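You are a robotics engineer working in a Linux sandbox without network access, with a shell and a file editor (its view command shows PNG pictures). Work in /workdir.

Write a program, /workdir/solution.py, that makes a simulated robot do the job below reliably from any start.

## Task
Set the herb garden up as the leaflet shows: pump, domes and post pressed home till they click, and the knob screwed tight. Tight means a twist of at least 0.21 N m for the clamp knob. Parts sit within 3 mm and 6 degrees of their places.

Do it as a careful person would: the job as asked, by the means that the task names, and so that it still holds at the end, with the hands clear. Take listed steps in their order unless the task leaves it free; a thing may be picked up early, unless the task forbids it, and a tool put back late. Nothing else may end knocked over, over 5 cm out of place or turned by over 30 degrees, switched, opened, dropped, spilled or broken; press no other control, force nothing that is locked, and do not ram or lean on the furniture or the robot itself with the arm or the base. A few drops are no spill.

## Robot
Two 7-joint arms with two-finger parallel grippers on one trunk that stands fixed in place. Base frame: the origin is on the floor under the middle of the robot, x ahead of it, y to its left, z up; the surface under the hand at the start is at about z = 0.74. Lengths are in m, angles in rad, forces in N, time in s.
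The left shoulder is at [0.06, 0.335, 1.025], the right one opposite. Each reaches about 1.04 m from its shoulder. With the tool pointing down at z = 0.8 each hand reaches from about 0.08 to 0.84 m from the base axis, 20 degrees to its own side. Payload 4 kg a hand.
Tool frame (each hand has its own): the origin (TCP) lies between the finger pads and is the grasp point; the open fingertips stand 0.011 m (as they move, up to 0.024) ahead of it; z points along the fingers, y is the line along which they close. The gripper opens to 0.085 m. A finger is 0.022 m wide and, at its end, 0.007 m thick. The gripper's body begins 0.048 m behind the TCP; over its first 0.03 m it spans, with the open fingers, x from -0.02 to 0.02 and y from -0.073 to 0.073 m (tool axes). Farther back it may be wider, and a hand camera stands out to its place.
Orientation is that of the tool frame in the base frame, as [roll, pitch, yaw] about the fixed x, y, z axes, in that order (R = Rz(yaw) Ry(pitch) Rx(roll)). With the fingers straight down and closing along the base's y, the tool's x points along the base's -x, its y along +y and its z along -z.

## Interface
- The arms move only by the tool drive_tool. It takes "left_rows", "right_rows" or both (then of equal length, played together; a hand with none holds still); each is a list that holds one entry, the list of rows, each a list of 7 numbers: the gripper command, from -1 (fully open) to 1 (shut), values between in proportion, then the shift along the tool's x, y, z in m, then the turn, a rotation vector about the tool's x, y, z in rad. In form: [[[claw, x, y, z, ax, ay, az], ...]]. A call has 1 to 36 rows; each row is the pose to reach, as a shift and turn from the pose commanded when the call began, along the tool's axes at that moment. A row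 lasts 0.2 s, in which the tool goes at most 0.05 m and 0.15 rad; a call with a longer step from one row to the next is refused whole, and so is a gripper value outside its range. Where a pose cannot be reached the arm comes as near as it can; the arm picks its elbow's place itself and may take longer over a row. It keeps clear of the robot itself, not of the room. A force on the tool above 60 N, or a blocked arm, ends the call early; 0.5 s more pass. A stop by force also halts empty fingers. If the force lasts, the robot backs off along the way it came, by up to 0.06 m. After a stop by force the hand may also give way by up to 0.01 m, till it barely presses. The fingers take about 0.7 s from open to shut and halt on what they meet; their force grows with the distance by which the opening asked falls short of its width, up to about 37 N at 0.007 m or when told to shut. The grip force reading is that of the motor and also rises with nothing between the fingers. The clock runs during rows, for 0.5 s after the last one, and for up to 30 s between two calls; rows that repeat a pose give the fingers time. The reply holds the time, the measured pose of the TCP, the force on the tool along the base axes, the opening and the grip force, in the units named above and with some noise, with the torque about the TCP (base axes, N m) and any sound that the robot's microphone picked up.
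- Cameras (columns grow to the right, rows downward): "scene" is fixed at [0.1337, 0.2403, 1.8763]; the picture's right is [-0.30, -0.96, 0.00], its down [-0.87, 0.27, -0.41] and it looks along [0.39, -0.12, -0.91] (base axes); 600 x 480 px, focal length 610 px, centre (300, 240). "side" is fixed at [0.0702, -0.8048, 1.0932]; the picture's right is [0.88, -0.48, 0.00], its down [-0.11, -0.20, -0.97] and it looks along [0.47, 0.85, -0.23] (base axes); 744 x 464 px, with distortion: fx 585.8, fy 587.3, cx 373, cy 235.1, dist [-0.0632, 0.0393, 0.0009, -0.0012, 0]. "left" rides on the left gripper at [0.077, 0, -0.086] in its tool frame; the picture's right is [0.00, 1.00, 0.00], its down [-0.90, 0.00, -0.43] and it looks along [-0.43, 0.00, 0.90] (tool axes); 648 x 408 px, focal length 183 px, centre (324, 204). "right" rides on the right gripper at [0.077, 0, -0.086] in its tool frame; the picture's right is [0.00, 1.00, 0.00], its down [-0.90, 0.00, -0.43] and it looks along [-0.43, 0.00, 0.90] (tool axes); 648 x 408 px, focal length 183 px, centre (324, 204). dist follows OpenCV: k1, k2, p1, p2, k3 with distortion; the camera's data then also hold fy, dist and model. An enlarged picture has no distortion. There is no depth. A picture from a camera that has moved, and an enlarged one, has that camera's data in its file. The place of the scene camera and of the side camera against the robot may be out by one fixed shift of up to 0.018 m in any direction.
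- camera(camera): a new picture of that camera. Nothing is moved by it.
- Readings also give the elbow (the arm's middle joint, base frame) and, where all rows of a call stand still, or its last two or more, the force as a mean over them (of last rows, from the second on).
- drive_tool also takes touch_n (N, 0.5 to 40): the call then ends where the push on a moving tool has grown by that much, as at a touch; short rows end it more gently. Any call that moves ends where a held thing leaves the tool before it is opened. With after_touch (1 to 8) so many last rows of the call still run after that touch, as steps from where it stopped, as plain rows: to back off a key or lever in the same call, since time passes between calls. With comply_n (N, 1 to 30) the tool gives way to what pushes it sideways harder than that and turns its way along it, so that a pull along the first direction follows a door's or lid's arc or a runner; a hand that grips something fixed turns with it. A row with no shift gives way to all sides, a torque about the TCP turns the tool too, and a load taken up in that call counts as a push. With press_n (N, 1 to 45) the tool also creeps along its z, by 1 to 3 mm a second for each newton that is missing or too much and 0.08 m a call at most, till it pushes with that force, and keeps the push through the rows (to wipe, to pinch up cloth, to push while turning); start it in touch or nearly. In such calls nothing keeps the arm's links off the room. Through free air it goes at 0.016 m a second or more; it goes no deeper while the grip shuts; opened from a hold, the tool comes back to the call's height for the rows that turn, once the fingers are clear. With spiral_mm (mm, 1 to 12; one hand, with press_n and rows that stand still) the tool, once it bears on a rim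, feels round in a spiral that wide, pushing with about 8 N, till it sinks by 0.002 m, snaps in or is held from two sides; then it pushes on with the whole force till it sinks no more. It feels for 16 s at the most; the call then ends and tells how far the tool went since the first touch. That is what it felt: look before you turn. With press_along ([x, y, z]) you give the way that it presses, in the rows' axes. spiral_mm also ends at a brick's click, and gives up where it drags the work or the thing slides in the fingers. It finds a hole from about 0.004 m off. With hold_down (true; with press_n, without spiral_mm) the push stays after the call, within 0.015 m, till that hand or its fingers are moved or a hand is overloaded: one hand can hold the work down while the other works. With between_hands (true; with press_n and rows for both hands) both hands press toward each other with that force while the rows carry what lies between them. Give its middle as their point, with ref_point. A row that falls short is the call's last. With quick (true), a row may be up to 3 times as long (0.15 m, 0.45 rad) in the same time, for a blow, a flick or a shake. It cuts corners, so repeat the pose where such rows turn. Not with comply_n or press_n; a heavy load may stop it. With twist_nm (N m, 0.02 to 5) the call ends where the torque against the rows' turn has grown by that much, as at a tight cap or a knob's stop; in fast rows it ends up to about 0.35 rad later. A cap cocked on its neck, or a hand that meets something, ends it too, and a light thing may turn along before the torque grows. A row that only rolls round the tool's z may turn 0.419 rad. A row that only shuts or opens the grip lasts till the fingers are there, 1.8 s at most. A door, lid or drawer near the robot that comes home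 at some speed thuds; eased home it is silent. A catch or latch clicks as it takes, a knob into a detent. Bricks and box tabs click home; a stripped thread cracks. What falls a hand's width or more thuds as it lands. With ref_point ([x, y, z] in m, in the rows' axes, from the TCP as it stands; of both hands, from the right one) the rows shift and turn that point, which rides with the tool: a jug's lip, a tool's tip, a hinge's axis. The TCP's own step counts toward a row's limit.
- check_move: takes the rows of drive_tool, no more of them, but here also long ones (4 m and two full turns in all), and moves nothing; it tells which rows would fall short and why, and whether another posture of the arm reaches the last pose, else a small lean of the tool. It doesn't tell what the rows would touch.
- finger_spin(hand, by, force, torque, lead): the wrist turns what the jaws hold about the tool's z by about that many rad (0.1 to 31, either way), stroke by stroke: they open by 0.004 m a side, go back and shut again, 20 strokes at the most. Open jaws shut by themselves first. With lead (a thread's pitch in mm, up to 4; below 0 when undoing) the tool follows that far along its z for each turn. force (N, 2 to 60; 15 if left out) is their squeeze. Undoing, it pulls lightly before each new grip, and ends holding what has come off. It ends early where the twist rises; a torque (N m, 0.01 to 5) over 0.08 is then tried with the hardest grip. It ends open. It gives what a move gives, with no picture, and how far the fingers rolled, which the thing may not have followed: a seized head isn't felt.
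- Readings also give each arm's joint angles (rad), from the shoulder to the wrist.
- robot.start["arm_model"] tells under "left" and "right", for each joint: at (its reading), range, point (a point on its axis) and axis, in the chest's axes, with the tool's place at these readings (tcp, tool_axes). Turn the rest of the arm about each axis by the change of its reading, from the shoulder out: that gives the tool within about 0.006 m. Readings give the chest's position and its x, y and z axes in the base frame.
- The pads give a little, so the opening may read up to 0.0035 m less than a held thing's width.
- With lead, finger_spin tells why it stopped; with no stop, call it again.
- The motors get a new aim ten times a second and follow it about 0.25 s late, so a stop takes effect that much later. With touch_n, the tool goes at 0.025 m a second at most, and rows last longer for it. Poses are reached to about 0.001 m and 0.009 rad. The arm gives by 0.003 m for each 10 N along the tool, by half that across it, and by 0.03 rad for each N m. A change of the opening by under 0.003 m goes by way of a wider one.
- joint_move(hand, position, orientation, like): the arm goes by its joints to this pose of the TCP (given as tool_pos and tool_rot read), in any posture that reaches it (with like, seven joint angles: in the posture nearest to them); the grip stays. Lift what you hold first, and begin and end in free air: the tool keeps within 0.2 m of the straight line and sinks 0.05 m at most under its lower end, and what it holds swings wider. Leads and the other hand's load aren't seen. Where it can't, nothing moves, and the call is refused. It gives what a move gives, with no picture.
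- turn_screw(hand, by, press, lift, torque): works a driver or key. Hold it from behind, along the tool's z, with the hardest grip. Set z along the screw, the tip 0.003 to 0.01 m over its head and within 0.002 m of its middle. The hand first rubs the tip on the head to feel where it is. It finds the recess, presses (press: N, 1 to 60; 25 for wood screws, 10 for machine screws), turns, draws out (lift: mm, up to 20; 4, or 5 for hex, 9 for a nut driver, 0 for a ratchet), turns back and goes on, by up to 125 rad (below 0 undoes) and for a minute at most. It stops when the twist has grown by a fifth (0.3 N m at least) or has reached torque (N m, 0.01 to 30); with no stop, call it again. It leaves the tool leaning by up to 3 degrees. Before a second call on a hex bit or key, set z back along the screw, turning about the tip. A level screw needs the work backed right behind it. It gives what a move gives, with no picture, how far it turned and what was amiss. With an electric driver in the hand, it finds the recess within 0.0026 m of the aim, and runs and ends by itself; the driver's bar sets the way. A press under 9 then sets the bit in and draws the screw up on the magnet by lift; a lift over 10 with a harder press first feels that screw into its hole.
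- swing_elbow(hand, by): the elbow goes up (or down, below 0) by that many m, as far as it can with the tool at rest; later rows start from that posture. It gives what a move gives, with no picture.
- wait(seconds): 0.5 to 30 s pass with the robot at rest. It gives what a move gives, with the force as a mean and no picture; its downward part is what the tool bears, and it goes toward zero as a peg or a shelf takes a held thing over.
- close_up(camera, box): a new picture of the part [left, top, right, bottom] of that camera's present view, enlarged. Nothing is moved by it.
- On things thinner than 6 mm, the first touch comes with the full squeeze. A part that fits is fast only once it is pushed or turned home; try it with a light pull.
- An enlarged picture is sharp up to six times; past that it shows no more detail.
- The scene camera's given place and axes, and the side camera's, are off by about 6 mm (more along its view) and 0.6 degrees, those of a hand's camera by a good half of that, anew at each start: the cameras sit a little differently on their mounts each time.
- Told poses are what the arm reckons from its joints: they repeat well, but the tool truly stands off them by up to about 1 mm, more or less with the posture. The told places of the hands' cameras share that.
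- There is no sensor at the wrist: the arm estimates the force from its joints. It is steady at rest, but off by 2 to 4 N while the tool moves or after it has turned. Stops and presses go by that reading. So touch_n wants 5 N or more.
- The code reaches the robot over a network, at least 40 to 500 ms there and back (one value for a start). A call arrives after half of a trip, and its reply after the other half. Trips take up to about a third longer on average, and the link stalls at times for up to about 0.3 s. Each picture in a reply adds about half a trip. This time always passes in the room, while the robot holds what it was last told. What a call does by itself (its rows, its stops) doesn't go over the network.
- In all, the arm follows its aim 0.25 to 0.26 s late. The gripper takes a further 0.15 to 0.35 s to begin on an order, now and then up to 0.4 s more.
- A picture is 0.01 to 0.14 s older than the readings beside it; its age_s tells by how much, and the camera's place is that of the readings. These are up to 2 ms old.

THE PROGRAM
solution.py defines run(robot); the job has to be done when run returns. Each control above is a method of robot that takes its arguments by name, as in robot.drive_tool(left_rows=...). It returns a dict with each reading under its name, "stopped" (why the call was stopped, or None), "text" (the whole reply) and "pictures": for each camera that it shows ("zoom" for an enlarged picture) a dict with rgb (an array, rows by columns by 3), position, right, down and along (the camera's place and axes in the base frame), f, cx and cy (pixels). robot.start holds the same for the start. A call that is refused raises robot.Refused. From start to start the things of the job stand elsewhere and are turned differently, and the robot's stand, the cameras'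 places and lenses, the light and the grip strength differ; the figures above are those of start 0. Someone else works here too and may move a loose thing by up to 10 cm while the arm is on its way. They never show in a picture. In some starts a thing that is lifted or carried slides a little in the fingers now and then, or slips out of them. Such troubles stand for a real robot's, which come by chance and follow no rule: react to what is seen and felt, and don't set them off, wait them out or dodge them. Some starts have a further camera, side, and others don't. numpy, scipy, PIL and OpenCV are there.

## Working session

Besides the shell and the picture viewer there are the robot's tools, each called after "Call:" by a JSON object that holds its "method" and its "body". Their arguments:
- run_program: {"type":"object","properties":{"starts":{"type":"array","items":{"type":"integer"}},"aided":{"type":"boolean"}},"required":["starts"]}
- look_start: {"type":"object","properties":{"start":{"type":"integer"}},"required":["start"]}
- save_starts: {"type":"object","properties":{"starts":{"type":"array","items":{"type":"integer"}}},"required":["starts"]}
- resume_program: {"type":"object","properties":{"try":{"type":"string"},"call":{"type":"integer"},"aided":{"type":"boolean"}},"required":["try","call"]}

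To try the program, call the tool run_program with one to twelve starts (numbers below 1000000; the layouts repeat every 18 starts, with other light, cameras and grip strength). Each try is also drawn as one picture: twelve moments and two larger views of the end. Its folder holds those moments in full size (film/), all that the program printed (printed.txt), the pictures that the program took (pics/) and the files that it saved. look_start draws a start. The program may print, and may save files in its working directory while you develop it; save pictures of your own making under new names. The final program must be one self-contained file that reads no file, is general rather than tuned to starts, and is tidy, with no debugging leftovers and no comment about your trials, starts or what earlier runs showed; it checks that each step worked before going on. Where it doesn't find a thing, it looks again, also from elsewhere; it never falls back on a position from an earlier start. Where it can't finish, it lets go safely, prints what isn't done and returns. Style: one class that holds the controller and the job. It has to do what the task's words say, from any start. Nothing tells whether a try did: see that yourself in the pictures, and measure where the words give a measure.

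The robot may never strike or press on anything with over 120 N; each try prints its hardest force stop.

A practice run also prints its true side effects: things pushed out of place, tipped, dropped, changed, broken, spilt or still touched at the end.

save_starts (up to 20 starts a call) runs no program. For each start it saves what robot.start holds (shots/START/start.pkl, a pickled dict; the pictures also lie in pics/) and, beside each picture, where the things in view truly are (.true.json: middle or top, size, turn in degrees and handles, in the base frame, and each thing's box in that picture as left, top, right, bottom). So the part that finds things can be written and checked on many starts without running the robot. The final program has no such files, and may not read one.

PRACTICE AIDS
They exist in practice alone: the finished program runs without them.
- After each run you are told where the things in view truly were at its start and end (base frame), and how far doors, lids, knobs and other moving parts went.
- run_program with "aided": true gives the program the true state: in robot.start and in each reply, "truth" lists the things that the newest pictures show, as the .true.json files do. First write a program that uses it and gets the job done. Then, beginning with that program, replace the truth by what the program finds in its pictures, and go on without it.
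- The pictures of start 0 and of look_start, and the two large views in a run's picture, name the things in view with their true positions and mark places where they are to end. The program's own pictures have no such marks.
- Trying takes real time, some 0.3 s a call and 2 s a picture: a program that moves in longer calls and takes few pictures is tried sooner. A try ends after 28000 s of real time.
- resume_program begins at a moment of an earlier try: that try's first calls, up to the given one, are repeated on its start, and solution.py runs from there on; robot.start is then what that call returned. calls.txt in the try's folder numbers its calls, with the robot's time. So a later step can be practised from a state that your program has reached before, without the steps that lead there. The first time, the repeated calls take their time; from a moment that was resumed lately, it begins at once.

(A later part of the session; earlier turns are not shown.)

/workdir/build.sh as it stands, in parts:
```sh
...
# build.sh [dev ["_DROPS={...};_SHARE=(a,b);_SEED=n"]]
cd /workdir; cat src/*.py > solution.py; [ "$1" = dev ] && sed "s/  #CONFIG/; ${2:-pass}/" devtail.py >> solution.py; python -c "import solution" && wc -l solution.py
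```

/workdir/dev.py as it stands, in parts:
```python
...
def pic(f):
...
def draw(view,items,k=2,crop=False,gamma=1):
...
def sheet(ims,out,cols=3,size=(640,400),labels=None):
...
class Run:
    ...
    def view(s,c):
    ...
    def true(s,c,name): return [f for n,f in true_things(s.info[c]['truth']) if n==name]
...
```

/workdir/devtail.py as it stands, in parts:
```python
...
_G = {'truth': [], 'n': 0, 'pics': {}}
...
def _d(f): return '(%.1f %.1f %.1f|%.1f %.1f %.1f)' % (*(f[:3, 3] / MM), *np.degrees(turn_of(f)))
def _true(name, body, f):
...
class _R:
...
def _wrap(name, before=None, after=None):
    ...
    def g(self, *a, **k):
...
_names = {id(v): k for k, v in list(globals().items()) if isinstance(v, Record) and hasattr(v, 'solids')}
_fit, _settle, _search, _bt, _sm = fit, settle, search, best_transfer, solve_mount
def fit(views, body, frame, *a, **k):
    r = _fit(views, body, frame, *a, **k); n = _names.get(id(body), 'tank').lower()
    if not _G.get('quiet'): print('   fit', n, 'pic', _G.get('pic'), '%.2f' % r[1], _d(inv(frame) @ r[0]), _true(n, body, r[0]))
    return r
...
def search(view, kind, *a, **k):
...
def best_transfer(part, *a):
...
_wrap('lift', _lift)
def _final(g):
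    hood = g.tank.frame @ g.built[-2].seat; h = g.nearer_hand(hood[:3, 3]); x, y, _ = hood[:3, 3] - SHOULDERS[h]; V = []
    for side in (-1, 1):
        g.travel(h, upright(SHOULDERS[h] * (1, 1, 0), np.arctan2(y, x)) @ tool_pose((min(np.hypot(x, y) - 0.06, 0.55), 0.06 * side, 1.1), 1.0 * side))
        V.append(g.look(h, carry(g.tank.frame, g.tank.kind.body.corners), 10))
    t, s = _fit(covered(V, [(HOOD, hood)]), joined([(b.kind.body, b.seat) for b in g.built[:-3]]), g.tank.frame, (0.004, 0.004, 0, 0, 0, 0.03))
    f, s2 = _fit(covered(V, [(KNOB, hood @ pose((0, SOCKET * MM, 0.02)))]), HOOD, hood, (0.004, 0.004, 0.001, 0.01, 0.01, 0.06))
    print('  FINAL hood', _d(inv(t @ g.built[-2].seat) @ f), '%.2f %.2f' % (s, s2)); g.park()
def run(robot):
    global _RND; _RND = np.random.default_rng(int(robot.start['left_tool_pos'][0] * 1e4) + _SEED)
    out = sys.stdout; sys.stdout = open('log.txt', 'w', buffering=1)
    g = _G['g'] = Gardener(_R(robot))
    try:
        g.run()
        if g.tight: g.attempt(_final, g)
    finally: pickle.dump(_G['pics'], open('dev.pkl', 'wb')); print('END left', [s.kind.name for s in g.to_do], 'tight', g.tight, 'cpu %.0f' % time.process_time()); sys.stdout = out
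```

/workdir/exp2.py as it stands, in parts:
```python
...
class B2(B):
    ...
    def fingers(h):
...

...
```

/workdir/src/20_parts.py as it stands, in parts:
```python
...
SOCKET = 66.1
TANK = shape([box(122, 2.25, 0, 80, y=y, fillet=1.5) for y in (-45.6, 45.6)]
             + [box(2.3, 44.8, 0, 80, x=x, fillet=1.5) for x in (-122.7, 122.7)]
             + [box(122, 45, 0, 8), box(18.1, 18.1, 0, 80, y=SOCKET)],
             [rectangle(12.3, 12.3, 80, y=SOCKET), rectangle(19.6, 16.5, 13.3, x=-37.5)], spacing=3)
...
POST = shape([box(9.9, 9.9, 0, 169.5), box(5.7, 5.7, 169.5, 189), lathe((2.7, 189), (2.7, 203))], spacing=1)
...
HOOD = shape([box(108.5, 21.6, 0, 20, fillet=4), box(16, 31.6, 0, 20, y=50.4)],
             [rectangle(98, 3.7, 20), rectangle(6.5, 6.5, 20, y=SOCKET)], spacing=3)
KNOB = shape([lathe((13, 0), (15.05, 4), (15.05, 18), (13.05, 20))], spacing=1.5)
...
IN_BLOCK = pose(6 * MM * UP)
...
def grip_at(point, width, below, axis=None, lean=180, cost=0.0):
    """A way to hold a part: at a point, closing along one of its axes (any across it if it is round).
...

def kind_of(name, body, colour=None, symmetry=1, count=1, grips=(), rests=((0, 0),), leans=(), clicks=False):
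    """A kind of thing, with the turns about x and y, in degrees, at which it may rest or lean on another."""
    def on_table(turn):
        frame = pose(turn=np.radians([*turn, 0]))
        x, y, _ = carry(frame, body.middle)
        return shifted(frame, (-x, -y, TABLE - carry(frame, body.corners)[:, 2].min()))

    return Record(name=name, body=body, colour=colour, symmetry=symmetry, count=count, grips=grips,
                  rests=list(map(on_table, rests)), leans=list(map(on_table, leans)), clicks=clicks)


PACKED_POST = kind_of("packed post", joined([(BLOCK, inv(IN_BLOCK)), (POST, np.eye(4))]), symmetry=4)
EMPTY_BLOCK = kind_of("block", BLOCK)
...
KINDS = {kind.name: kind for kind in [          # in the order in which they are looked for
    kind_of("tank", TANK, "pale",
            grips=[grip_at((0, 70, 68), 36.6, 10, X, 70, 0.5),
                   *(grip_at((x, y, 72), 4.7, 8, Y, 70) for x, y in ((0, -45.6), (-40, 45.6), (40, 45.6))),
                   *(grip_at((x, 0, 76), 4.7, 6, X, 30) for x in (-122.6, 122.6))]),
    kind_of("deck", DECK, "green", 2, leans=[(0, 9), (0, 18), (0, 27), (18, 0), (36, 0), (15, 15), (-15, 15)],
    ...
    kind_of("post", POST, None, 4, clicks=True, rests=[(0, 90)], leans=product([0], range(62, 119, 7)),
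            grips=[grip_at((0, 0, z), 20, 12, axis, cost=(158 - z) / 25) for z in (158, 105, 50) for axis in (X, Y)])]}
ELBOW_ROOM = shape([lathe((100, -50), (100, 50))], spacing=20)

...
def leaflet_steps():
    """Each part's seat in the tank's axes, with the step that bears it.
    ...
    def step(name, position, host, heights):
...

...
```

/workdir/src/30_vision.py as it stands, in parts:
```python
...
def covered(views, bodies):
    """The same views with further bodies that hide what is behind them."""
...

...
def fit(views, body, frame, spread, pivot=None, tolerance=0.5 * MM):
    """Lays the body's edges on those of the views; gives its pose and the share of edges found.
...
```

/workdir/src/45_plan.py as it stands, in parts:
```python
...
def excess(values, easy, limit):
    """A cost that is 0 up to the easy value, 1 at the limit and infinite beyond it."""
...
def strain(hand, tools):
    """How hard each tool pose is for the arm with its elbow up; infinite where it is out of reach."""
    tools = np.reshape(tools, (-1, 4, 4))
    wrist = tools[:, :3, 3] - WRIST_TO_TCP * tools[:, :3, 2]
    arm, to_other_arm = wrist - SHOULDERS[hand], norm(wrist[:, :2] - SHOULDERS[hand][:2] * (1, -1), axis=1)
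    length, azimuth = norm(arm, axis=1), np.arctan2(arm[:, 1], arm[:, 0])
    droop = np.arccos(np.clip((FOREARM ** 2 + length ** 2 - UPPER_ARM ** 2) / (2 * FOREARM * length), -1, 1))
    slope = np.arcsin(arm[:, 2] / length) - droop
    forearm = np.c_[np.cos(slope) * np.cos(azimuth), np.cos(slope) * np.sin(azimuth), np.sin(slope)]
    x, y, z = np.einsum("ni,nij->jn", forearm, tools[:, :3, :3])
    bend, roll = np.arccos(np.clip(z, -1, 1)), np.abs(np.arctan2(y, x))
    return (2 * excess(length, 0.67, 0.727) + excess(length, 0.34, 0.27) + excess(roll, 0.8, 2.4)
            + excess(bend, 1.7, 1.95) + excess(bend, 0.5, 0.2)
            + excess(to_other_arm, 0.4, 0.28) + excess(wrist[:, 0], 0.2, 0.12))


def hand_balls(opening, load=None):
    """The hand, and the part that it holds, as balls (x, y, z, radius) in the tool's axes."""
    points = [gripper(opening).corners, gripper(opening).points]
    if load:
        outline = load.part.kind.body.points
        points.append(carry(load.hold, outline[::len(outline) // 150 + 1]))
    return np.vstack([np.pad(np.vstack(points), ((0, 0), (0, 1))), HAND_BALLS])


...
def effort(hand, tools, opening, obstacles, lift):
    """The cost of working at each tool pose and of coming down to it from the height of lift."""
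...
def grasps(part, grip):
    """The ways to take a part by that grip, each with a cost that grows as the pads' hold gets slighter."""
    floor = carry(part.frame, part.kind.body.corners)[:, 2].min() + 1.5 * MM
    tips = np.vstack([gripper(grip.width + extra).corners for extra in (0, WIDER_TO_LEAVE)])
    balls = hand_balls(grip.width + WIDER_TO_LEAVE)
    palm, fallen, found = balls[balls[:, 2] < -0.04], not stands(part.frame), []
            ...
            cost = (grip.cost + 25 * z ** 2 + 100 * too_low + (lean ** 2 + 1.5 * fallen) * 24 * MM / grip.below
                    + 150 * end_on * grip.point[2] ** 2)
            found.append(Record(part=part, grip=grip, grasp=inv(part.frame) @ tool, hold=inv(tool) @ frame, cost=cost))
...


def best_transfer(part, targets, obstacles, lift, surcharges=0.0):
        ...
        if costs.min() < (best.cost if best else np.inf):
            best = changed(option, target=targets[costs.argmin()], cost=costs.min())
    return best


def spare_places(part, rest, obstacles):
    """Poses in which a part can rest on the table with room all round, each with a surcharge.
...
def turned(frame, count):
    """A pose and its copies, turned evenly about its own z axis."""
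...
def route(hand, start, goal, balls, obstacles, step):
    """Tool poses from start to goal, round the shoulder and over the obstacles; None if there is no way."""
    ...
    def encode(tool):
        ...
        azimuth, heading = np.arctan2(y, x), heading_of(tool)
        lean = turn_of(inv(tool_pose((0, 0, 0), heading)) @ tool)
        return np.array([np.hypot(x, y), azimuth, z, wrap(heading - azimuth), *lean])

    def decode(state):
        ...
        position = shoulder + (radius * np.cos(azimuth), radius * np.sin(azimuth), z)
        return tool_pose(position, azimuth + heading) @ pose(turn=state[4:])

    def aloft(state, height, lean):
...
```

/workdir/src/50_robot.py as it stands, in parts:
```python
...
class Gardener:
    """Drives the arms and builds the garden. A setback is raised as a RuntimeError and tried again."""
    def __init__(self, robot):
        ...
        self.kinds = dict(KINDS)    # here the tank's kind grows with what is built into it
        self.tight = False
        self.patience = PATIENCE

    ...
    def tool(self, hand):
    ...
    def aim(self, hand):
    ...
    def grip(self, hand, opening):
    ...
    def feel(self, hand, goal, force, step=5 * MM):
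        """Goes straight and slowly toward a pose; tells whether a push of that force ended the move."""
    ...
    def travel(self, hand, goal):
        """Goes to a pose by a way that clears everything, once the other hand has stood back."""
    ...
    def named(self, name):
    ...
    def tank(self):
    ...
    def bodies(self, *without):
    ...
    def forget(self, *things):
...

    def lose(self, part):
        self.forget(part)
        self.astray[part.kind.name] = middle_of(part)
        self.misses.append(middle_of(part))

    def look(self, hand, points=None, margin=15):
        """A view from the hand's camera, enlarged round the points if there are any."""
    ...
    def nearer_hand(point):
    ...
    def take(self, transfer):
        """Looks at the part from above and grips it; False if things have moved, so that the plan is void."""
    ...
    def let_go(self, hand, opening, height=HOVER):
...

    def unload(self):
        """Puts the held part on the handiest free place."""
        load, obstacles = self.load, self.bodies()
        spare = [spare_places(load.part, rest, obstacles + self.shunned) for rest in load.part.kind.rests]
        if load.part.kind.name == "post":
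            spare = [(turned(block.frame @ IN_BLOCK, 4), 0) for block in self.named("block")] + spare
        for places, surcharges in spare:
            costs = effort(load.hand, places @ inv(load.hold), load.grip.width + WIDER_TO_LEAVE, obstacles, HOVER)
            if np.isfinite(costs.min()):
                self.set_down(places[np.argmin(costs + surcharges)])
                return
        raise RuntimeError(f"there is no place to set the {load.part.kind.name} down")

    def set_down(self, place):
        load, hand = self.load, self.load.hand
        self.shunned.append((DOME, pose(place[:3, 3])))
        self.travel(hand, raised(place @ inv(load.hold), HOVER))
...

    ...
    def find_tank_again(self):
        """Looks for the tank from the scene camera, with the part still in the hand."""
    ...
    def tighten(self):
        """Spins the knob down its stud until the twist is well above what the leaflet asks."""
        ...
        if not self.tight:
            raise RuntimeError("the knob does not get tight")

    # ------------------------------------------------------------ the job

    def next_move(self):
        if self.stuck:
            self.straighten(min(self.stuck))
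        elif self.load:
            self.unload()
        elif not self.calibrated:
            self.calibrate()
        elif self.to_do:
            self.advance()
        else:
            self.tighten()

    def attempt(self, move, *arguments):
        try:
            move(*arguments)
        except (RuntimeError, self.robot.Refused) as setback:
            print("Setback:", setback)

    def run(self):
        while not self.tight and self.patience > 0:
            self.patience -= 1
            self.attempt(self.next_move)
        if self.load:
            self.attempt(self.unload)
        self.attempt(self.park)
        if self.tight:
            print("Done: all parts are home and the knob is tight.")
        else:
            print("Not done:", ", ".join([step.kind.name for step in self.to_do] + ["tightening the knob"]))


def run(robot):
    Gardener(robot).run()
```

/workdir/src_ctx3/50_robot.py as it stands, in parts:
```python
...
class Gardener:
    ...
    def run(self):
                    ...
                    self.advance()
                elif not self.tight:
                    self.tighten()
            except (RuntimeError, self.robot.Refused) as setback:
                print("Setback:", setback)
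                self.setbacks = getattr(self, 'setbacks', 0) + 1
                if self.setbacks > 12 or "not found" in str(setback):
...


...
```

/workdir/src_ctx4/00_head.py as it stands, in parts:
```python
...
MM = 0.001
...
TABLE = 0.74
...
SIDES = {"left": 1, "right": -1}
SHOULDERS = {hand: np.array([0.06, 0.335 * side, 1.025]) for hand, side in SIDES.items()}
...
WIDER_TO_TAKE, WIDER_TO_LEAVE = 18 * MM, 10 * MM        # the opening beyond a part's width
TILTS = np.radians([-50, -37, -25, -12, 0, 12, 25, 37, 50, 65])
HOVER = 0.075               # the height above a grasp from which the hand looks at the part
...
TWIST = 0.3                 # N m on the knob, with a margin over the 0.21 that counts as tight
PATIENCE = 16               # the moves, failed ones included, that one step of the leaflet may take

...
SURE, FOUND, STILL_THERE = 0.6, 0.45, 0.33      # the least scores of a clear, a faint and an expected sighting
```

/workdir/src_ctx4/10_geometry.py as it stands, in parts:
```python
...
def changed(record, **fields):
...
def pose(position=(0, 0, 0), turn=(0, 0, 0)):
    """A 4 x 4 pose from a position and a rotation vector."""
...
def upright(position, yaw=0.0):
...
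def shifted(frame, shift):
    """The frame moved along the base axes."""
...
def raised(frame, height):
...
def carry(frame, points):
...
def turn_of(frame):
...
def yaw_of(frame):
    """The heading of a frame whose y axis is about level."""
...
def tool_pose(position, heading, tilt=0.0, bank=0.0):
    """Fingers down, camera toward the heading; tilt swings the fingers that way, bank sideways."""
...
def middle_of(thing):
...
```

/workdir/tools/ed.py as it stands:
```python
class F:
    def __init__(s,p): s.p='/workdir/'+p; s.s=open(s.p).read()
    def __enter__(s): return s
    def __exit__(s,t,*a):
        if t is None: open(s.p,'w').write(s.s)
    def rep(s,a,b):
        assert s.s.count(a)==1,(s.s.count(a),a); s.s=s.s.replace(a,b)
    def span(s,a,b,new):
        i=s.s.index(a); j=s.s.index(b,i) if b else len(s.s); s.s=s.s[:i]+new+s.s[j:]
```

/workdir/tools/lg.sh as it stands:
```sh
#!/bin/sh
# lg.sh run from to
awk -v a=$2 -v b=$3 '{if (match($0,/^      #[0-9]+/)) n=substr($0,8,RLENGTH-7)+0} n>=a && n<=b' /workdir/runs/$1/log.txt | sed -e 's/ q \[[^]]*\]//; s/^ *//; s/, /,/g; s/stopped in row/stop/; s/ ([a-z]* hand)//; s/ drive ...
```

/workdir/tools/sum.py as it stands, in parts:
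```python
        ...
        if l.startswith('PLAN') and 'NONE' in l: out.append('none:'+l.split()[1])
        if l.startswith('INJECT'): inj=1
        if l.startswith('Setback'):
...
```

```bash
cd /workdir; sh tools/lg.sh 021_start12 287 436 200 | grep -v "^#3[0-9][0-9].* l \(3 \|30 10\)\|^#4[0-9][0-9].* l \(3 \|30 10\)" | awk '/fit post/{k++; if(k%6!=1 && k%6!=4) next} {print}' | head -48;  cat > /tmp/pp.py <<'E'
import sys; sys.path.insert(0,'/workdir')
from dev import *
ims=[];lab=[]
R=Run('021_start12'); C=[c for c in sorted(R.info) if c>290 and R.info[c]['hold'] is not None]
for c,d in list(zip(C,C[1:]))[:4]:
    v=R.view(c); f=v.tool@R.info[d]['hold']
    ims.append(draw(v,[(POST,f)],k=2,gamma=0.7)); lab.append(' %d'%c)
sheet(ims,'v/s.png',2,(700,440),lab)
E
python /tmp/pp.py
```

```text
#288 t927.5 l 32  [0.7513,0.238,0.846] F [-1.6,0.7,0.3] w 0.0384
settle post pic 289 0.68 col 1.00 1.00 (0.0 -1.2 13.5|-0.2 0.0 0.0)  ERR(2.8 30.4 -0.1 y0.0 tilt90)
TAKE False w 38.4
PLAN post [758.0 80.3 749.9|y85.0 l90.0] left grip [  0.   0. 158.] head 85>-83 tilt -36>53 to [609.2 84.3 785.0|y-83.4 l0.0] cost 7.1 0.3s #289
#290 t930.2 l 3  [0.752,0.2506,0.8461] F [-1.8,1.4,-0.1] w 0.0384
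settle post pic 291 0.67 col 1.00 1.00 (0.0 -0.4 3.8|-0.1 0.0 0.0)  ERR(3.3 34.1 -0.1 y0.2 tilt90)
#292 t932.3 l 1  [0.7552,0.2542,0.8351] F [-2.3,2.9,0.7] w 0.0384
#293 t936.0 l 13 12 [0.7673,0.2525,0.7759] F [2.7,0.6,1.0] w 0.0384
#294 t937.6 l 3 12 [0.7693,0.253,0.7704] F [-1.8,-0.8,1.0] w 0.0384
#295 t939.4 l 1  [0.7695,0.2527,0.7733] F [-1.3,-1.4,3.0] w 0.0208
#296 t940.8 l 2  [0.7695,0.2528,0.7733] F [-1.4,-1.5,2.8] w 0.0208
TAKE True w 20.8
#297 t942.9 l 6  [0.7686,0.2536,0.846] F [-2.1,-2.0,-0.7] w 0.0205
#298 t951.4 l 36  [0.6163,0.0891,1.0625] F [-1.9,-1.5,-0.3] w 0.0205
#299 t953.3 l 5  [0.6166,0.0889,1.0474] F [-3.7,-3.3,-1.3] w 0.0205
fit post pic 300 0.38 (-1.7 0.7 -1.4|0.1 0.3 0.6)  ERR(-2.4 4.3 31.2 y-1.9 tilt178)
fit post pic 300 0.51 (4.9 3.3 -3.4|1.0 -0.7 1.7)  ERR(-0.8 -0.5 29.1 y-0.8 tilt178)
settle tank pic 300 0.79 col 1.00 0.23 (-0.2 0.2 0.0|0.0 0.0 -0.0)  ERR(-1.4 0.6 -0.0 y-0.4 tilt0)
#301 t956.2 l 2  [0.6062,0.1093,1.0509] F [-5.6,-3.0,0.5] w 0.0205
#302 t960.8 l 18 8 [0.6066,0.1092,0.9979] F [2.3,-1.6,-3.1] w 0.0205
#303 t964.0 l 31 7 [0.607,0.1083,0.9874] F [0.5,0.9,1.2] w 0.0205 stop 12: TOUCH
#305 t967.9 l 26 10 [0.6056,0.109,0.9887] F [0.2,0.7,-2.1] w 0.0205 stop 7: TOUCH
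#307 t972.2 l 27 10 [0.6068,0.1081,0.9873] F [0.5,-0.2,0.3] w 0.0205 stop 9: TOUCH
#309 t976.0 l 26 10 [0.6073,0.109,0.9893] F [0.6,-0.1,0.3] w 0.0198 stop 6: TOUCH
#311 t980.1 l 27 10 [0.6058,0.1082,0.9893] F [0.1,0.6,0.4] w 0.0198 stop 8: TOUCH
#313 t984.5 l 27 10 [0.6077,0.1073,0.987] F [0.2,-1.1,0.4] w 0.0198 stop 9: TOUCH
#315 t988.4 l 26 10 [0.6063,0.1105,0.9892] F [0.2,0.1,1.0] w 0.0198 stop 7: TOUCH
#317 t992.8 l 27 10 [0.6061,0.1066,0.9893] F [0.9,-1.4,-0.6] w 0.0198 stop 9: TOUCH
#319 t996.8 l 27 10 [0.6088,0.1085,0.9893] F [-0.2,0.6,1.4] w 0.0198 stop 8: TOUCH
#321 t1000.9 l 27 10 [0.605,0.1094,0.9893] F [0.9,-1.0,-0.2] w 0.0198 stop 8: TOUCH
#323 t1005.0 l 27 10 [0.6079,0.1067,0.9891] F [0.8,-0.8,-0.2] w 0.0198 stop 8: TOUCH
#325 t1009.1 l 27 10 [0.6067,0.1103,0.9892] F [0.3,-0.7,0.3] w 0.0198 stop 8: TOUCH
#327 t1013.1 l 27 10 [0.6054,0.1074,0.9891] F [0.9,-0.7,0.5] w 0.0198 stop 8: TOUCH
#329 t1017.6 l 27 10 [0.6095,0.1076,0.9872] F [1.4,-0.6,0.4] w 0.0198 stop 9: TOUCH
#331 t1021.3 l 26 10 [0.6047,0.111,0.9891] F [1.4,0.3,1.2] w 0.0198 stop 6: TOUCH
PUSH post False click False off (-2.4 -1.3 31.3|0.1 -0.1 -0.0) #331 t1021
#332 t1023.3 l 5  [0.6057,0.1069,1.0511] F [1.7,-0.4,0.7] w 0.0198
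fit post pic 334 0.50 (-1.5 -1.6 -0.2|-0.5 0.5 -0.7)  ERR(0.1 -0.7 29.2 y0.8 tilt179)
fit post pic 334 0.51 (-6.4 0.9 0.5|0.4 2.1 -0.5)  ERR(0.8 1.5 29.8 y1.1 tilt179)
settle tank pic 334 0.77 col 1.00 0.30 (-0.1 0.1 0.0|0.0 0.0 -0.0)  ERR(-1.5 0.6 -0.0 y-0.5 tilt0)
#335 t1027.7 l 2  [0.6054,0.1074,1.0512] F [1.9,1.2,0.6] w 0.0198
#336 t1032.3 l 18 8 [0.6067,0.1087,0.9977] F [-0.9,-0.7,-0.7] w 0.0198
#337 t1035.6 l 31 7 [0.6067,0.1078,0.987] F [1.2,-1.2,0.9] w 0.0198 stop 12: TOUCH
#339 t1039.7 l 26 10 [0.6061,0.1093,0.9868] F [-1.4,-0.1,-0.3] w 0.0198 stop 8: TOUCH
#341 t1043.8 l 26 10 [0.6064,0.1076,0.9871] F [-0.3,-0.2,0.8] w 0.0198 stop 8: TOUCH
#343 t1047.6 l 26 10 [0.607,0.1091,0.9891] F [-0.4,-0.7,0.4] w 0.0198 stop 7: TOUCH
#345 t1051.8 l 27 10 [0.605,0.1084,0.9888] F [0.6,-0.6,0.6] w 0.0198 stop 8: TOUCH
#347 t1056.1 l 27 10 [0.6081,0.107,0.9868] F [1.0,0.1,0.0] w 0.0198 stop 9: TOUCH
```

View /workdir/v/s.png

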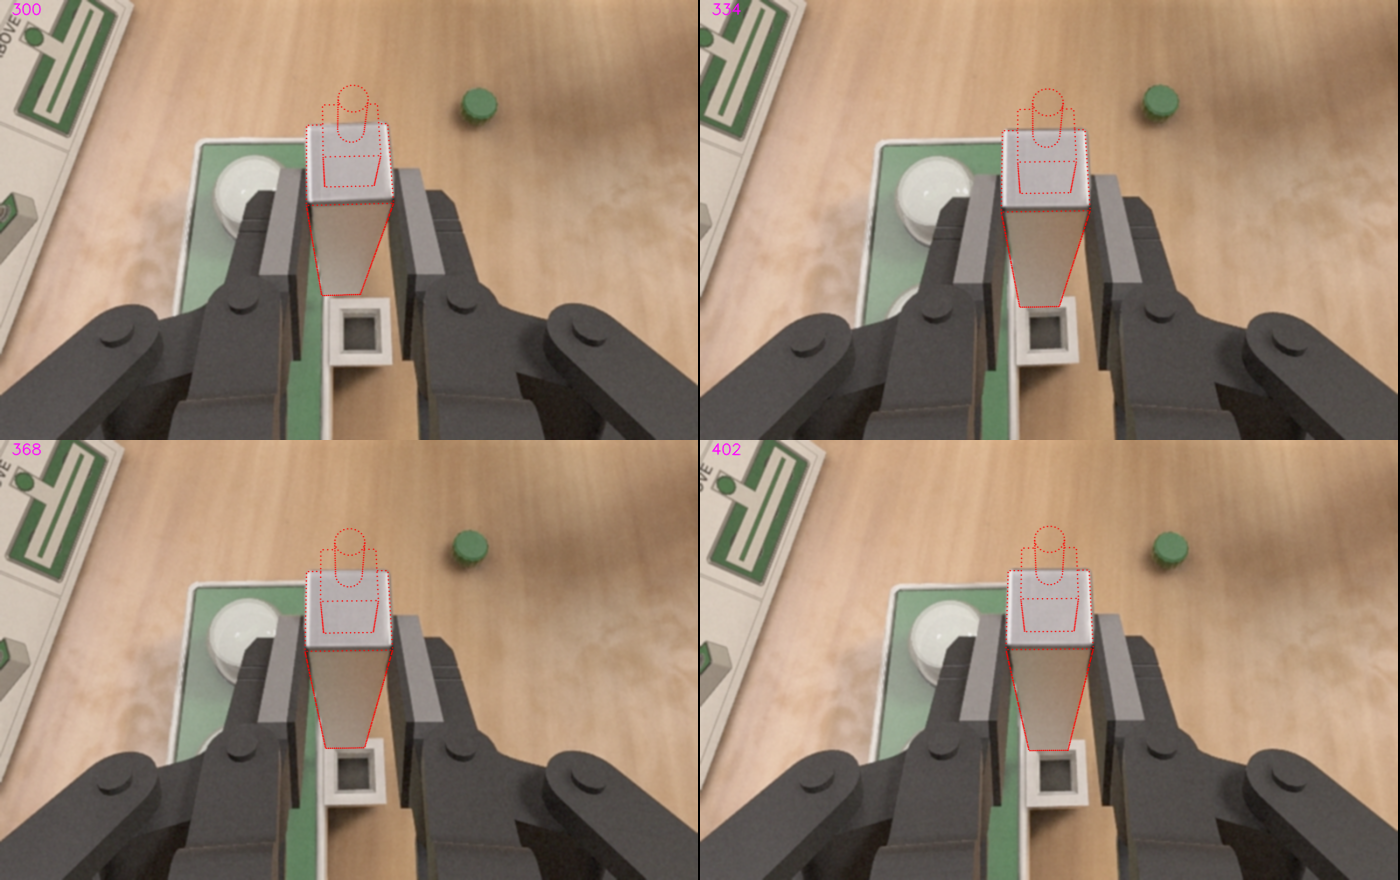

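```bash
cd /workdir; sed -n 1,60p src/10_geometry.py; cat tools/test_right.py; cat > tools/test_route.py <<'E'
import sys; sys.path.insert(0,'/workdir')
from dev import *
r=np.random.default_rng(1); h='left'
def rnd():
    while 1:
        t=tool_pose((r.uniform(.35,.9),r.uniform(-.1,.6),r.uniform(.85,1.05)),r.uniform(-np.pi,np.pi),r.choice(TILTS))
        if strain(h,t)[0]<1 : return t
B=hand_balls(.03); bad=0; N=400; rows=0
for k in range(N):
    a,b=rnd(),rnd(); w=route(h,a,b,B,[],.03); bad+=w is None
    if w:
        m=inv(np.array([a]+w[:-1]))@w; assert max(norm(turn_of(x)) for x in m)<.148 and norm(m[:,:3,3],axis=1).max()<.049; rows+=len(w)
print('no route',bad,'of',N,'rows',rows/(N-bad))
E
python tools/test_route.py; cat runs/01[89]*/log.txt runs/02[01]*/log.txt | python -c "
import sys,re,numpy as np
Q=np.array([[float(x) for x in m[1].split()] for l in sys.stdin if (m:=re.search(r' 12 \[.* q \[([^]]*)\]',l))])
print(len(Q)); print(np.percentile(abs(Q),[50,90,99,100],axis=0)); print(Q[abs(Q[:,4])>1.7][::2][:20])"
```

```text
# ---------------------------------------------------------------- geometry

def changed(record, **fields):
    return Record(**{**vars(record), **fields})


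def pose(position=(0, 0, 0), turn=(0, 0, 0)):
    """A 4 x 4 pose from a position and a rotation vector."""
    result = np.eye(4)
    result[:3, :3] = Rotation.from_rotvec(turn).as_matrix()
    result[:3, 3] = position
    return result


def upright(position, yaw=0.0):
    return pose(position, (0, 0, yaw))


def shifted(frame, shift):
    """The frame moved along the base axes."""
    return pose(shift) @ frame


def raised(frame, height):
    return shifted(frame, (0, 0, height))


def carry(frame, points):
    return np.asarray(points) @ frame[:3, :3].T + frame[:3, 3]


def turn_of(frame):
    return Rotation.from_matrix(frame[:3, :3]).as_rotvec()


def yaw_of(frame):
    """The heading of a frame whose y axis is about level."""
    return np.arctan2(-frame[0, 1], frame[1, 1])


def stands(frame):
    return frame[2, 2] > 0.99


def wrap(angle):
    return (angle + np.pi) % (2 * np.pi) - np.pi


def tool_pose(position, heading, tilt=0.0, bank=0.0):
    """Fingers down, camera toward the heading; tilt swings the fingers that way, bank sideways."""
    return upright(position, heading) @ pose(turn=(np.pi + bank, 0, 0)) @ pose(turn=(0, tilt, 0))


def heading_of(tool):
    return np.arctan2(tool[0, 1], -tool[1, 1])


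def over(tool, height):
import sys; sys.path.insert(0,'/workdir')
from dev import *
import time
steps=leaflet_steps(); tank=upright((0.56,0.05,TABLE),-1.2); body=joined([(s.kind.body,s.seat) for s in steps[:12]])
for name in sys.argv[1:]:
  k=KINDS[name]
  for ri in range(1,min(len(k.rests),3)):
    for spot in ((0.5,-0.2,0),(0.36,-0.26,0),(0.8,0.1,0),(0.86,-0.1,0)):
        out=[]; t=time.time()
        for yaw in (range(0,360,90) if abs(k.rests[ri][2,2])<.99 else [0]):
            part=Record(kind=k,frame=upright(spot,np.radians(yaw))@k.rests[ri])
            for j in (0,1):
                P,S=spare_places(part,k.rests[j],[]); r=best_transfer(part,P,[],HOVER,S) if j or name!='post' else best_transfer(part,turned(tank@steps[12].seat,4),[(body,tank)],steps[12].lift)
                if r: break
            if r:
                g=part.frame@r.grasp; e=r.target@inv(r.hold)
                out.append('%s%.0f z%.0f b%.0f %.0f>%.0f'%('UL'[j],r.cost,r.grip.point[2]/MM,*np.degrees([np.arcsin(g[2,1]),np.arcsin(g[2,0]),np.arcsin(e[2,0])])))
            else: out.append('NONE')
        print(name,ri,spot[0],'|'.join(out))
no route 22 of 400 rows 23.84656084656085
693
[[0.3 0.9 0.2 1.4 0.2 0.7 0.5]
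 [0.7 1.1 0.5 2.  0.6 1.2 1.1]
 [1.1 1.4 0.9 2.3 1.7 1.6 1.8]
 [1.3 1.6 1.2 2.3 2.2 1.6 2.4]]
[[ 1.   1.  -0.5  2.   1.9  1.2  0.4]
 [ 0.7  0.9 -0.6  2.2  2.1  0.9  0.6]
 [ 0.6  0.8  0.3  2.3 -2.2  0.7 -0.4]]
```

```bash
cd /workdir; python - <<'E'
import sys; sys.path.insert(0,'tools')
from ed import F
with F('src/45_plan.py') as f:
    f.span("""    forearm = np.c_[""","""

def hand_balls""","""    forearm = Rotation.from_euler("yz", np.c_[-slope, azimuth]).as_matrix()      # its x runs along the forearm
    axes = forearm.transpose(0, 2, 1) @ tools[:, :3, :3]
    bend = np.arccos(np.clip(axes[:, X, Z], -1, 1))
    twist, roll = np.abs([np.arctan2(axes[:, Y, Z], -axes[:, Z, Z]), np.arctan2(axes[:, X, Y], axes[:, X, X])])
    return (2 * excess(length, 0.67, 0.727) + excess(length, 0.34, 0.27)
            + excess(twist, 1.4, 2.2) + excess(bend, 1.7, 1.95) + excess(bend, 0.5, 0.2) + excess(roll, 0.8, 2.4)
            + excess(to_other_arm, 0.4, 0.28) + excess(wrist[:, 0], 0.2, 0.12))
""")
    f.rep("""        lean = turn_of(inv(tool_pose((0, 0, 0), heading)) @ tool)
""","""        lean = turn_of(tool @ inv(tool_pose((0, 0, 0), heading)))
""")
    f.rep("""        return tool_pose(position, azimuth + heading) @ pose(turn=state[4:])
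""","""        return pose(position, state[4:]) @ tool_pose((0, 0, 0), azimuth + heading)
""")
E
python tools/test_route.py; cp src/45_plan.py /tmp/new.py; sed -i 's/lean = turn_of(tool @ inv(tool_pose((0, 0, 0), heading)))/lean = turn_of(inv(tool_pose((0, 0, 0), heading)) @ tool)/; s/return pose(position, state\[4:\]) @ tool_pose((0, 0, 0), azimuth + heading)/return tool_pose(position, azimuth + heading) @ pose(turn=state[4:])/' src/45_plan.py; python tools/test_route.py; cp /tmp/new.py src/45_plan.py
```

```text
no route 2 of 400 rows 23.821608040201006
no route 18 of 400 rows 23.45026178010471
```

```bash
cd /workdir; cat > /tmp/pp.py <<'E'
import sys; sys.path.insert(0,'/workdir')
from dev import *
ims=[];lab=[]
R=Run('021_start5'); C=sorted(R.info)[-2:]; I=R.info[C[0]]; t=[f for n,f in I['things'] if n=='tank'][0]; S=leaflet_steps()
for c in C:
    v=R.view(c); piv=t@pose((0,SOCKET*MM,.215))
    h,s=fit(covered([v],[(KNOB,piv@pose((0,0,.02)))]),HOOD,t@S[-2].seat,(.003,.003,0,0,0,.08),piv)
    t2,s2=fit(covered([v],[(HOOD,h)]+[(b.kind.body,t@b.seat) for b in S[1:-2]]),TANK,t,(.003,.003,0,0,0,.03))
    print(s,s2,np.degrees([yaw_of(h),yaw_of(t2),yaw_of(t)]),(inv(t2)@h)[:3,3])
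    ims.append(draw(v,[(HOOD,h),(TANK,t2)],k=2,gamma=0.7)); lab.append(' %d'%c)
sheet(ims,'v/s.png',2,(700,440),lab)
E
python /tmp/pp.py
```

```text
0.7577330766776783 0.7729864837792075 [-91.2075 -88.9509 -88.9203] [-0.0026 -0.0009  0.215 ]
0.7515163854462974 0.7122893920753505 [-91.2123 -89.0292 -88.9203] [-0.0017  0.0003  0.215 ]
```

View /workdir/v/s.png

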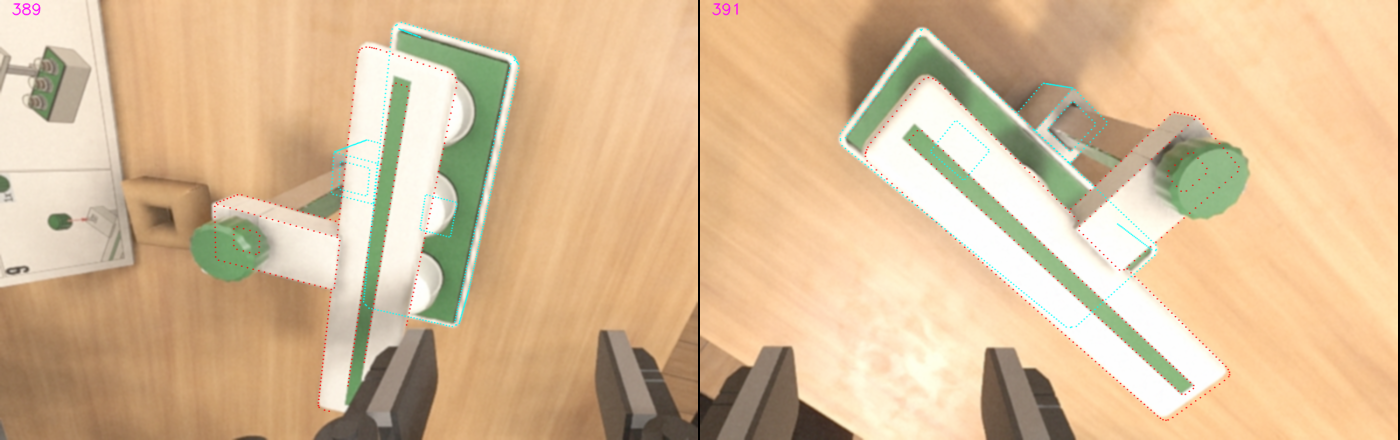

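```bash
cd /workdir; cat > /tmp/pf.py <<'E'
import sys; sys.path.insert(0,'/workdir')
from dev import *
import re
best={}
for d in sorted(glob.glob('runs/020_*'))+sorted(glob.glob('runs/017_*')):
    n=os.path.basename(d); R=Run(n)
    for c in sorted(R.info):
        I=R.info[c]; T=[t for t in I['truth'] if t['name']=='lamp post' and t['tilt']<3 and t['centre'][2]<.86]
        if I['camera']=='scene' or not T: continue
        f=R.true(c,'post')[0]; p=json.load(open(R.files[c][:-4]+'.json')); e=carry(inv(f),p['position'])
        A=np.array([p['right'],p['down'],p['along']]); L=(carry(f,POST.corners)-p['position'])@A.T; uv=p['f']*L[:,:2]/L[:,2:]+(p['cx'],p['cy'])
        if uv.min()<5 or (uv>(640,400)).any(): continue
        k=int(np.rint(np.arctan2(e[1],e[0])/(np.pi/2)))%4; best.setdefault(k,[]).append((norm(uv.max(0)-uv.min(0)),n,c,uv,e))
ims=[];lab=[]
for k in sorted(best):
    for s,n,c,uv,e in sorted(best[k],key=lambda x:-x[0])[:2]:
        lo=np.maximum(uv.min(0)-10,0).astype(int); hi=(uv.max(0)+10).astype(int)
        ims.append(pic(Run(n).files[c])['rgb'][lo[1]:hi[1],lo[0]:hi[0]]); lab.append('side %d eye %.0f %.0f'%(k,e[0]*1e3,e[1]*1e3))
sheet(ims,'v/s.png',4,(300,260),lab)
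E
python /tmp/pf.py
```

```text
(no output)
```

View /workdir/v/s.png

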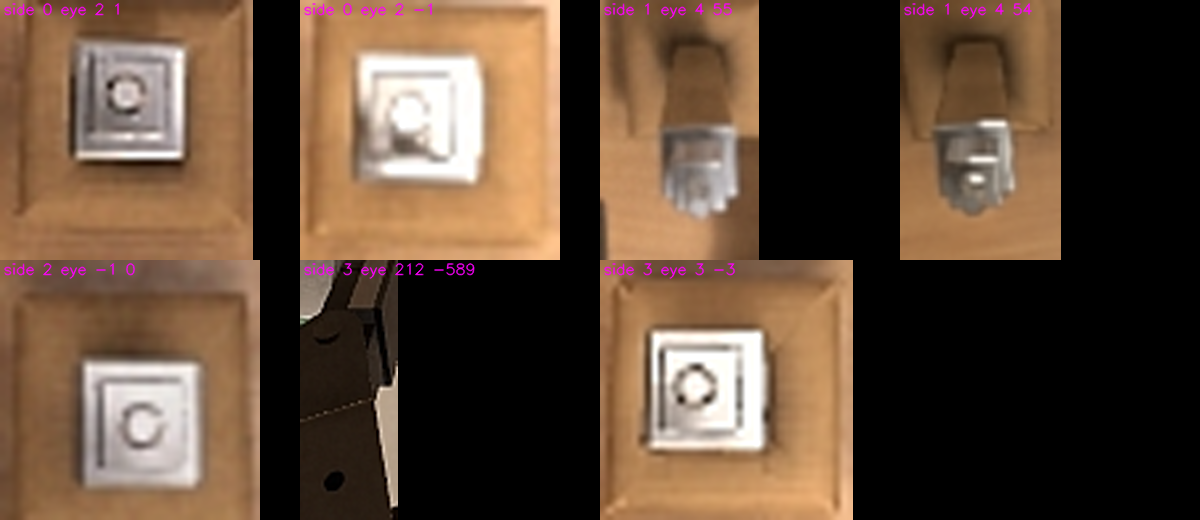

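```bash
cd /workdir; cat > /tmp/pf.py <<'E'
import sys; sys.path.insert(0,'/workdir')
from dev import *
ims=[];lab=[]
for n,cs in (('021_start12',(259,263,461)),('021_start5',(267,271)),('021_start6',(256,260)),('020_start12',(409,413))):
    R=Run(n)
    for c in cs: c=min(R.files,key=lambda k:abs(k-c)); ims.append(pic(R.files[c])['rgb']); lab.append(n+' %d'%c)
sheet(ims,'v/s.png',3,(430,270),lab)
E
python /tmp/pf.py
```

```text
(no output)
```

View /workdir/v/s.png

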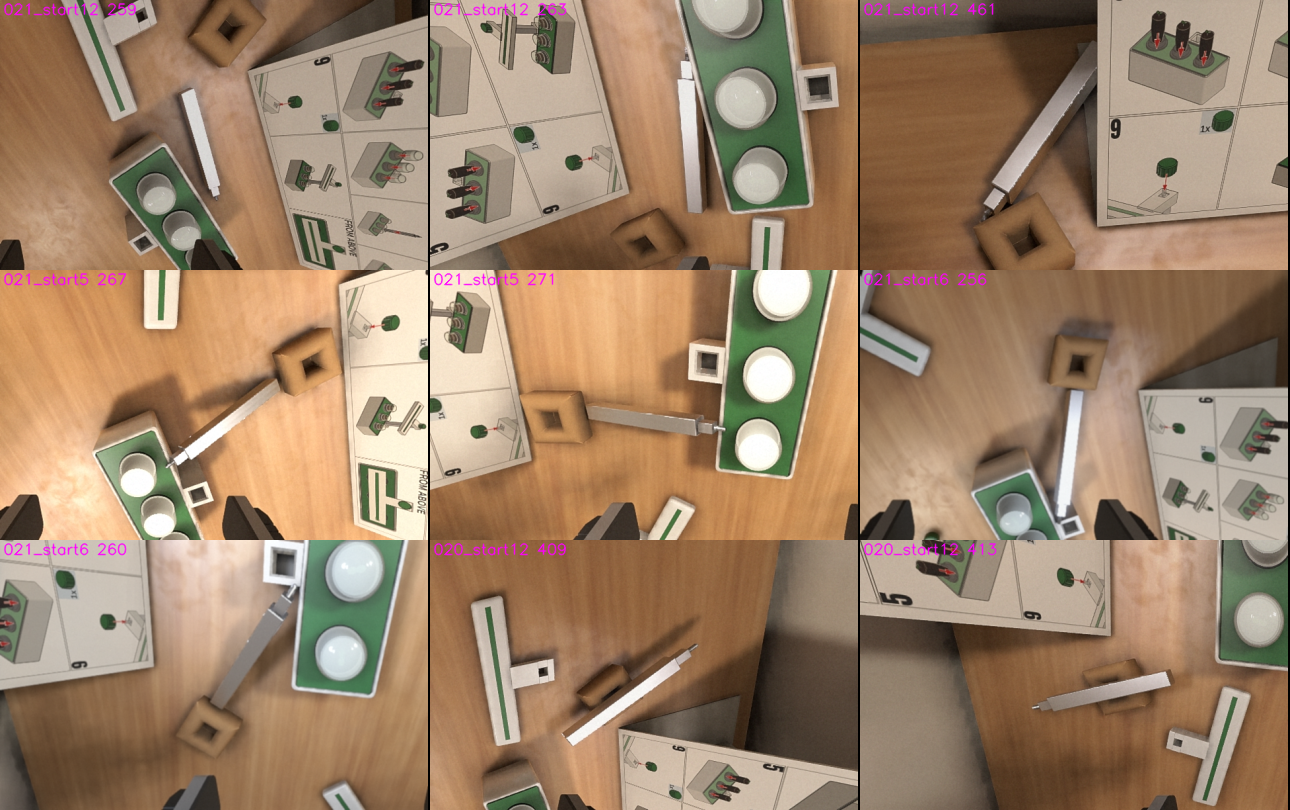

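```bash
cd /workdir; python - <<'E'
import sys; sys.path.insert(0,'tools')
from ed import F
with F('src/00_head.py') as f:
    f.rep("PATIENCE = 16 ","ASKEW = np.radians(1.4)     # the hood's turn on the post beyond which it is set square again\nPATIENCE = 16 ")
with F('src/20_parts.py') as f:
    f.span("def kind_of(","PACKED_POST =",'''def on_table(body, frame):
    """The pose, turned as it is, at which the body touches the table with its middle over the base's origin."""
    x, y, _ = carry(frame, body.middle)
    return shifted(frame, (-x, -y, TABLE - carry(frame, body.corners)[:, 2].min()))


def kind_of(name, body, colour=None, symmetry=1, count=1, grips=(), rests=((0, 0),), leans=(), clicks=False):
    """A kind of thing, with the turns about x and y, in degrees, at which it may rest or lean on another."""
    rests, leans = ([on_table(body, pose(turn=np.radians([*turn, 0]))) for turn in turns] for turns in (rests, leans))
    return Record(name=name, body=body, colour=colour, symmetry=symmetry, count=count, grips=grips,
                  rests=rests, leans=leans, clicks=clicks)


''')
    f.rep("""            grips=[grip_at((0, 0, z), 20, 12, axis, cost=(158 - z) / 25) for z in (158, 105, 50) for axis in (X, Y)])]}""",
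"""            grips=[grip_at((0, 0, z), 20, 12, axis, cost=(158 - z) / 25)
                   for z, axis in product((158, 105, 60, 15), (X, Y))])]}""")
with F('src/45_plan.py') as f:
    f.rep("150 * end_on","40 * end_on")
    f.rep("""            best = changed(option, target=targets[costs.argmin()], cost=costs.min())
""","""            start, goal = raised(part.frame @ option.grasp, HOVER), raised(tools[costs.argmin()], lift)
            if route(option.hand, start, goal, hand_balls(option.grip.width, option), obstacles, 0.04):
                best = changed(option, target=targets[costs.argmin()], cost=costs.min())
""")
with F('src/50_robot.py') as f:
    f.rep("""    def lose(self, part):
        self.forget(part)
        self.astray[part.kind.name] = middle_of(part)
        self.misses.append(middle_of(part))
""",'''    def doubt(self, part):
        """Has the part looked for anew, from all sides."""
        self.forget(part)
        self.astray[part.kind.name] = middle_of(part)

    def lose(self, part):
        """As doubt, and the next sighting at that place counts for less."""
        self.doubt(part)
        self.misses.append(middle_of(part))
''')
    f.span("    def unload(self):","    def set_down",'''    def unload(self):
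        """Puts the held part on the handiest free place, if need be just as it hangs from upright fingers."""
        load, kind, obstacles = self.load, self.load.part.kind, self.bodies()
        rests = [*kind.rests, on_table(kind.body, tool_pose((0, 0, 0), 0) @ load.hold)]
        spare = [spare_places(load.part, rest, obstacles + self.shunned) for rest in rests]
        if kind.name == "post" and not self.shunned:
            spare = [(turned(block.frame @ IN_BLOCK, 4), 0) for block in self.named("block")] + spare
        for places, surcharges in spare:
            costs = effort(load.hand, places @ inv(load.hold), load.grip.width + WIDER_TO_LEAVE, obstacles, HOVER)
            if np.isfinite(costs.min()):
                self.set_down(places[np.argmin(costs + surcharges)])
                self.doubt(load.part)
                return
        raise RuntimeError(f"there is no place to set the {kind.name} down")

''')
    f.rep("""        self.tight = False
        self.patience""","""        self.tight = self.square = False
        self.patience""")
    f.rep('''            raise RuntimeError("the knob does not get tight")
''','''            raise RuntimeError("the knob does not get tight")

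    def measure_hood(self):
        """The hood's pose, and the turn about the post that would set it square to the tank."""
        tank, (*rest, step, knob) = self.tank, self.built
        hand = self.nearer_hand(tank.frame[:3, 3])
        x, y, _ = tank.frame[:3, 3] - SHOULDERS[hand]
        bearing = upright(SHOULDERS[hand] * (1, 1, 0), np.arctan2(y, x))
        self.travel(hand, bearing @ tool_pose((min(np.hypot(x, y) - 0.06, 0.55), 0.06 * SIDES[hand], 1.1), SIDES[hand]))
        view = self.look(hand, carry(tank.frame, tank.kind.body.corners))
        pivot, spread = tank.frame @ knob.seat, (5 * MM, 5 * MM, 0, 0, 0, 0.1)
        hood, hood_score = fit([view], HOOD, tank.frame @ step.seat, spread, pivot)
        covers = [(HOOD, hood)] + [(other.kind.body, tank.frame @ other.seat) for other in rest[1:]]
        frame, score = fit(covered([view], covers), TANK, tank.frame, spread, pivot)
        if min(score, hood_score) < STILL_THERE:
            self.find_tank_again()
            raise RuntimeError("the hood is not where it was left")
        tank.frame = frame
        return hood, yaw_of(inv(hood) @ frame)

    def square_hood(self):
        """Turns the hood back if the knob has taken it along; the knob then has to be tightened again."""
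        frame, angle = self.measure_hood()
        self.square = abs(angle) < ASKEW
        if self.square:
            return
        hood = Record(kind=changed(KINDS["hood"], grips=KINDS["hood"].grips[1:]), frame=frame)
        transfer = best_transfer(hood, frame[None], self.bodies(), HOVER)
        if not transfer:
            raise RuntimeError("no hand can get at the hood")
        if self.take(transfer):
            hand, pivot, self.tight = transfer.hand, self.tank.frame @ self.built[-1].seat, False
            turn = upright((0, 0, 0), angle + np.sign(angle) * ARM_GIVE)
            self.feel(hand, pivot @ turn @ inv(pivot) @ self.aim(hand), 12)
            self.let_go(hand, transfer.opening)
''')
    f.rep("""        else:
            self.tighten()
""","""        elif not self.tight:
            self.tighten()
        else:
            self.square_hood()
""")
    f.span("        while not self.tight and self.patience","\n\ndef run(robot)",'''        while not self.square and self.patience > 0:
            self.patience -= 1
            self.attempt(self.next_move)
        for _ in range(3):
            if self.load:
                self.attempt(self.unload)
        self.attempt(self.park)
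        left = [step.kind.name for step in self.to_do]
        left += ["tightening the knob"] * (not self.tight) + ["setting the hood square"] * (not self.square)
        print("Not done: " + ", ".join(left) if left else "Done: all parts are home and the knob is tight.")
''')
with F('src/00_head.py') as f:
    f.rep("PATIENCE = 16 ","ARM_GIVE = np.radians(1.2)  # how much of a turn the arm and the pads take up before the hood follows\nPATIENCE = 16 ")
with F('devtail.py') as f:
    f.rep("        if g.tight: g.attempt(_final, g)\n","")
    f.span("def _final(g):","def run(robot):","_wrap('measure_hood', None, lambda s, r, c: print('  HOOD %.1f' % -np.degrees(r[1])))\n")
    f.rep("_fit, _settle, _search, _bt, _sm =","""_ml = Gardener.measure_load
def _measure_load(s, view):
    _G['quiet'] = 1; _G['scores'] = []; h = s.load.hold; _ml(s, view); _G['quiet'] = 0; k = s.load.part.kind
    print('   load', k.name, 'pic', _G.get('pic'), '%.2f/%.2f' % (_G['scores'][0], max(_G['scores'][1:])), _d(inv(h) @ s.load.hold), _true(k.name, k.body, view.tool @ s.load.hold))
Gardener.measure_load = _measure_load
_fit, _settle, _search, _bt, _sm =""")
    f.rep("n = _names.get(id(body), 'tank').lower()\n","n = _names.get(id(body), 'tank').lower(); _G.setdefault('scores', []).append(r[1])\n")
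with F('tools/sum.py') as f:
    f.rep("        if l.startswith('INJECT')","        if l.startswith('HOOD'): out.append('yaw'+l[5:])\n        if l.startswith('INJECT')")
E
timeout 500 python tools/test_right.py post plug basket dome; ./build.sh dev "_DROPS={'post':1,'hood':1};_SHARE=(0,0.7)"
```

```text
plug 1 0.5 U5 z40 b0 -37>53|U4 z40 b0 37>-53|U6 z40 b0 -25>65|U5 z40 b0 -37>53
plug 1 0.36 U5 z40 b0 -37>53|U4 z40 b0 37>-53|U14 z40 b-24 -11>78|U5 z40 b0 -37>53
plug 1 0.8 L7 z40 b0 25>25|U6 z40 b-12 36>-53|U4 z40 b0 50>-40|U7 z40 b12 49>-40
plug 1 0.86 L8 z40 b0 37>37|U20 z53 b-24 33>-53|U4 z40 b0 65>-25|U12 z40 b24 33>-53
plug 2 0.5 L11 z40 b0 -37>53
plug 2 0.36 L12 z40 b0 -37>53
plug 2 0.8 NONE
plug 2 0.86 NONE
basket 1 0.5 U4 z38 b0 -37>36|U3 z38 b0 -50>23|U4 z38 b0 25>-48|U3 z38 b0 -50>23
basket 1 0.36 U4 z38 b0 -50>23|U4 z38 b0 -50>23|U7 z38 b0 0>73|U4 z38 b0 -50>23
basket 1 0.8 U9 z38 b11 12>85|U6 z38 b-11 36>-36|U4 z38 b0 50>-23|U9 z38 b-11 12>85
basket 1 0.86 L8 z38 b0 37>37|U11 z38 b23 11>84|U4 z38 b0 37>-36|U10 z38 b23 23>-47
basket 2 0.5 L12 z38 b0 -37>66
basket 2 0.36 L12 z38 b0 -37>66
basket 2 0.8 NONE
basket 2 0.86 NONE
dome 1 0.5 U6 z17 b0 -37>53|U5 z17 b0 -50>40|U8 z17 b-12 -36>53|U5 z17 b0 -50>40
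dome 1 0.36 U5 z17 b0 -50>40|U5 z17 b0 -50>40|L10 z17 b-12 -12>-12|U5 z17 b0 -50>40
dome 1 0.8 L12 z17 b0 12>12|U7 z17 b-12 49>-40|U5 z17 b0 50>-40|U8 z17 b12 49>-40
dome 1 0.86 L14 z17 b0 25>25|L14 z17 b24 0>0|U5 z17 b0 65>-25|U11 z17 b24 44>-40
dome 2 0.5 L18 z17 b0 -37>50
dome 2 0.36 L19 z17 b0 -37>50
dome 2 0.8 NONE
dome 2 0.86 NONE
1710 solution.py
```

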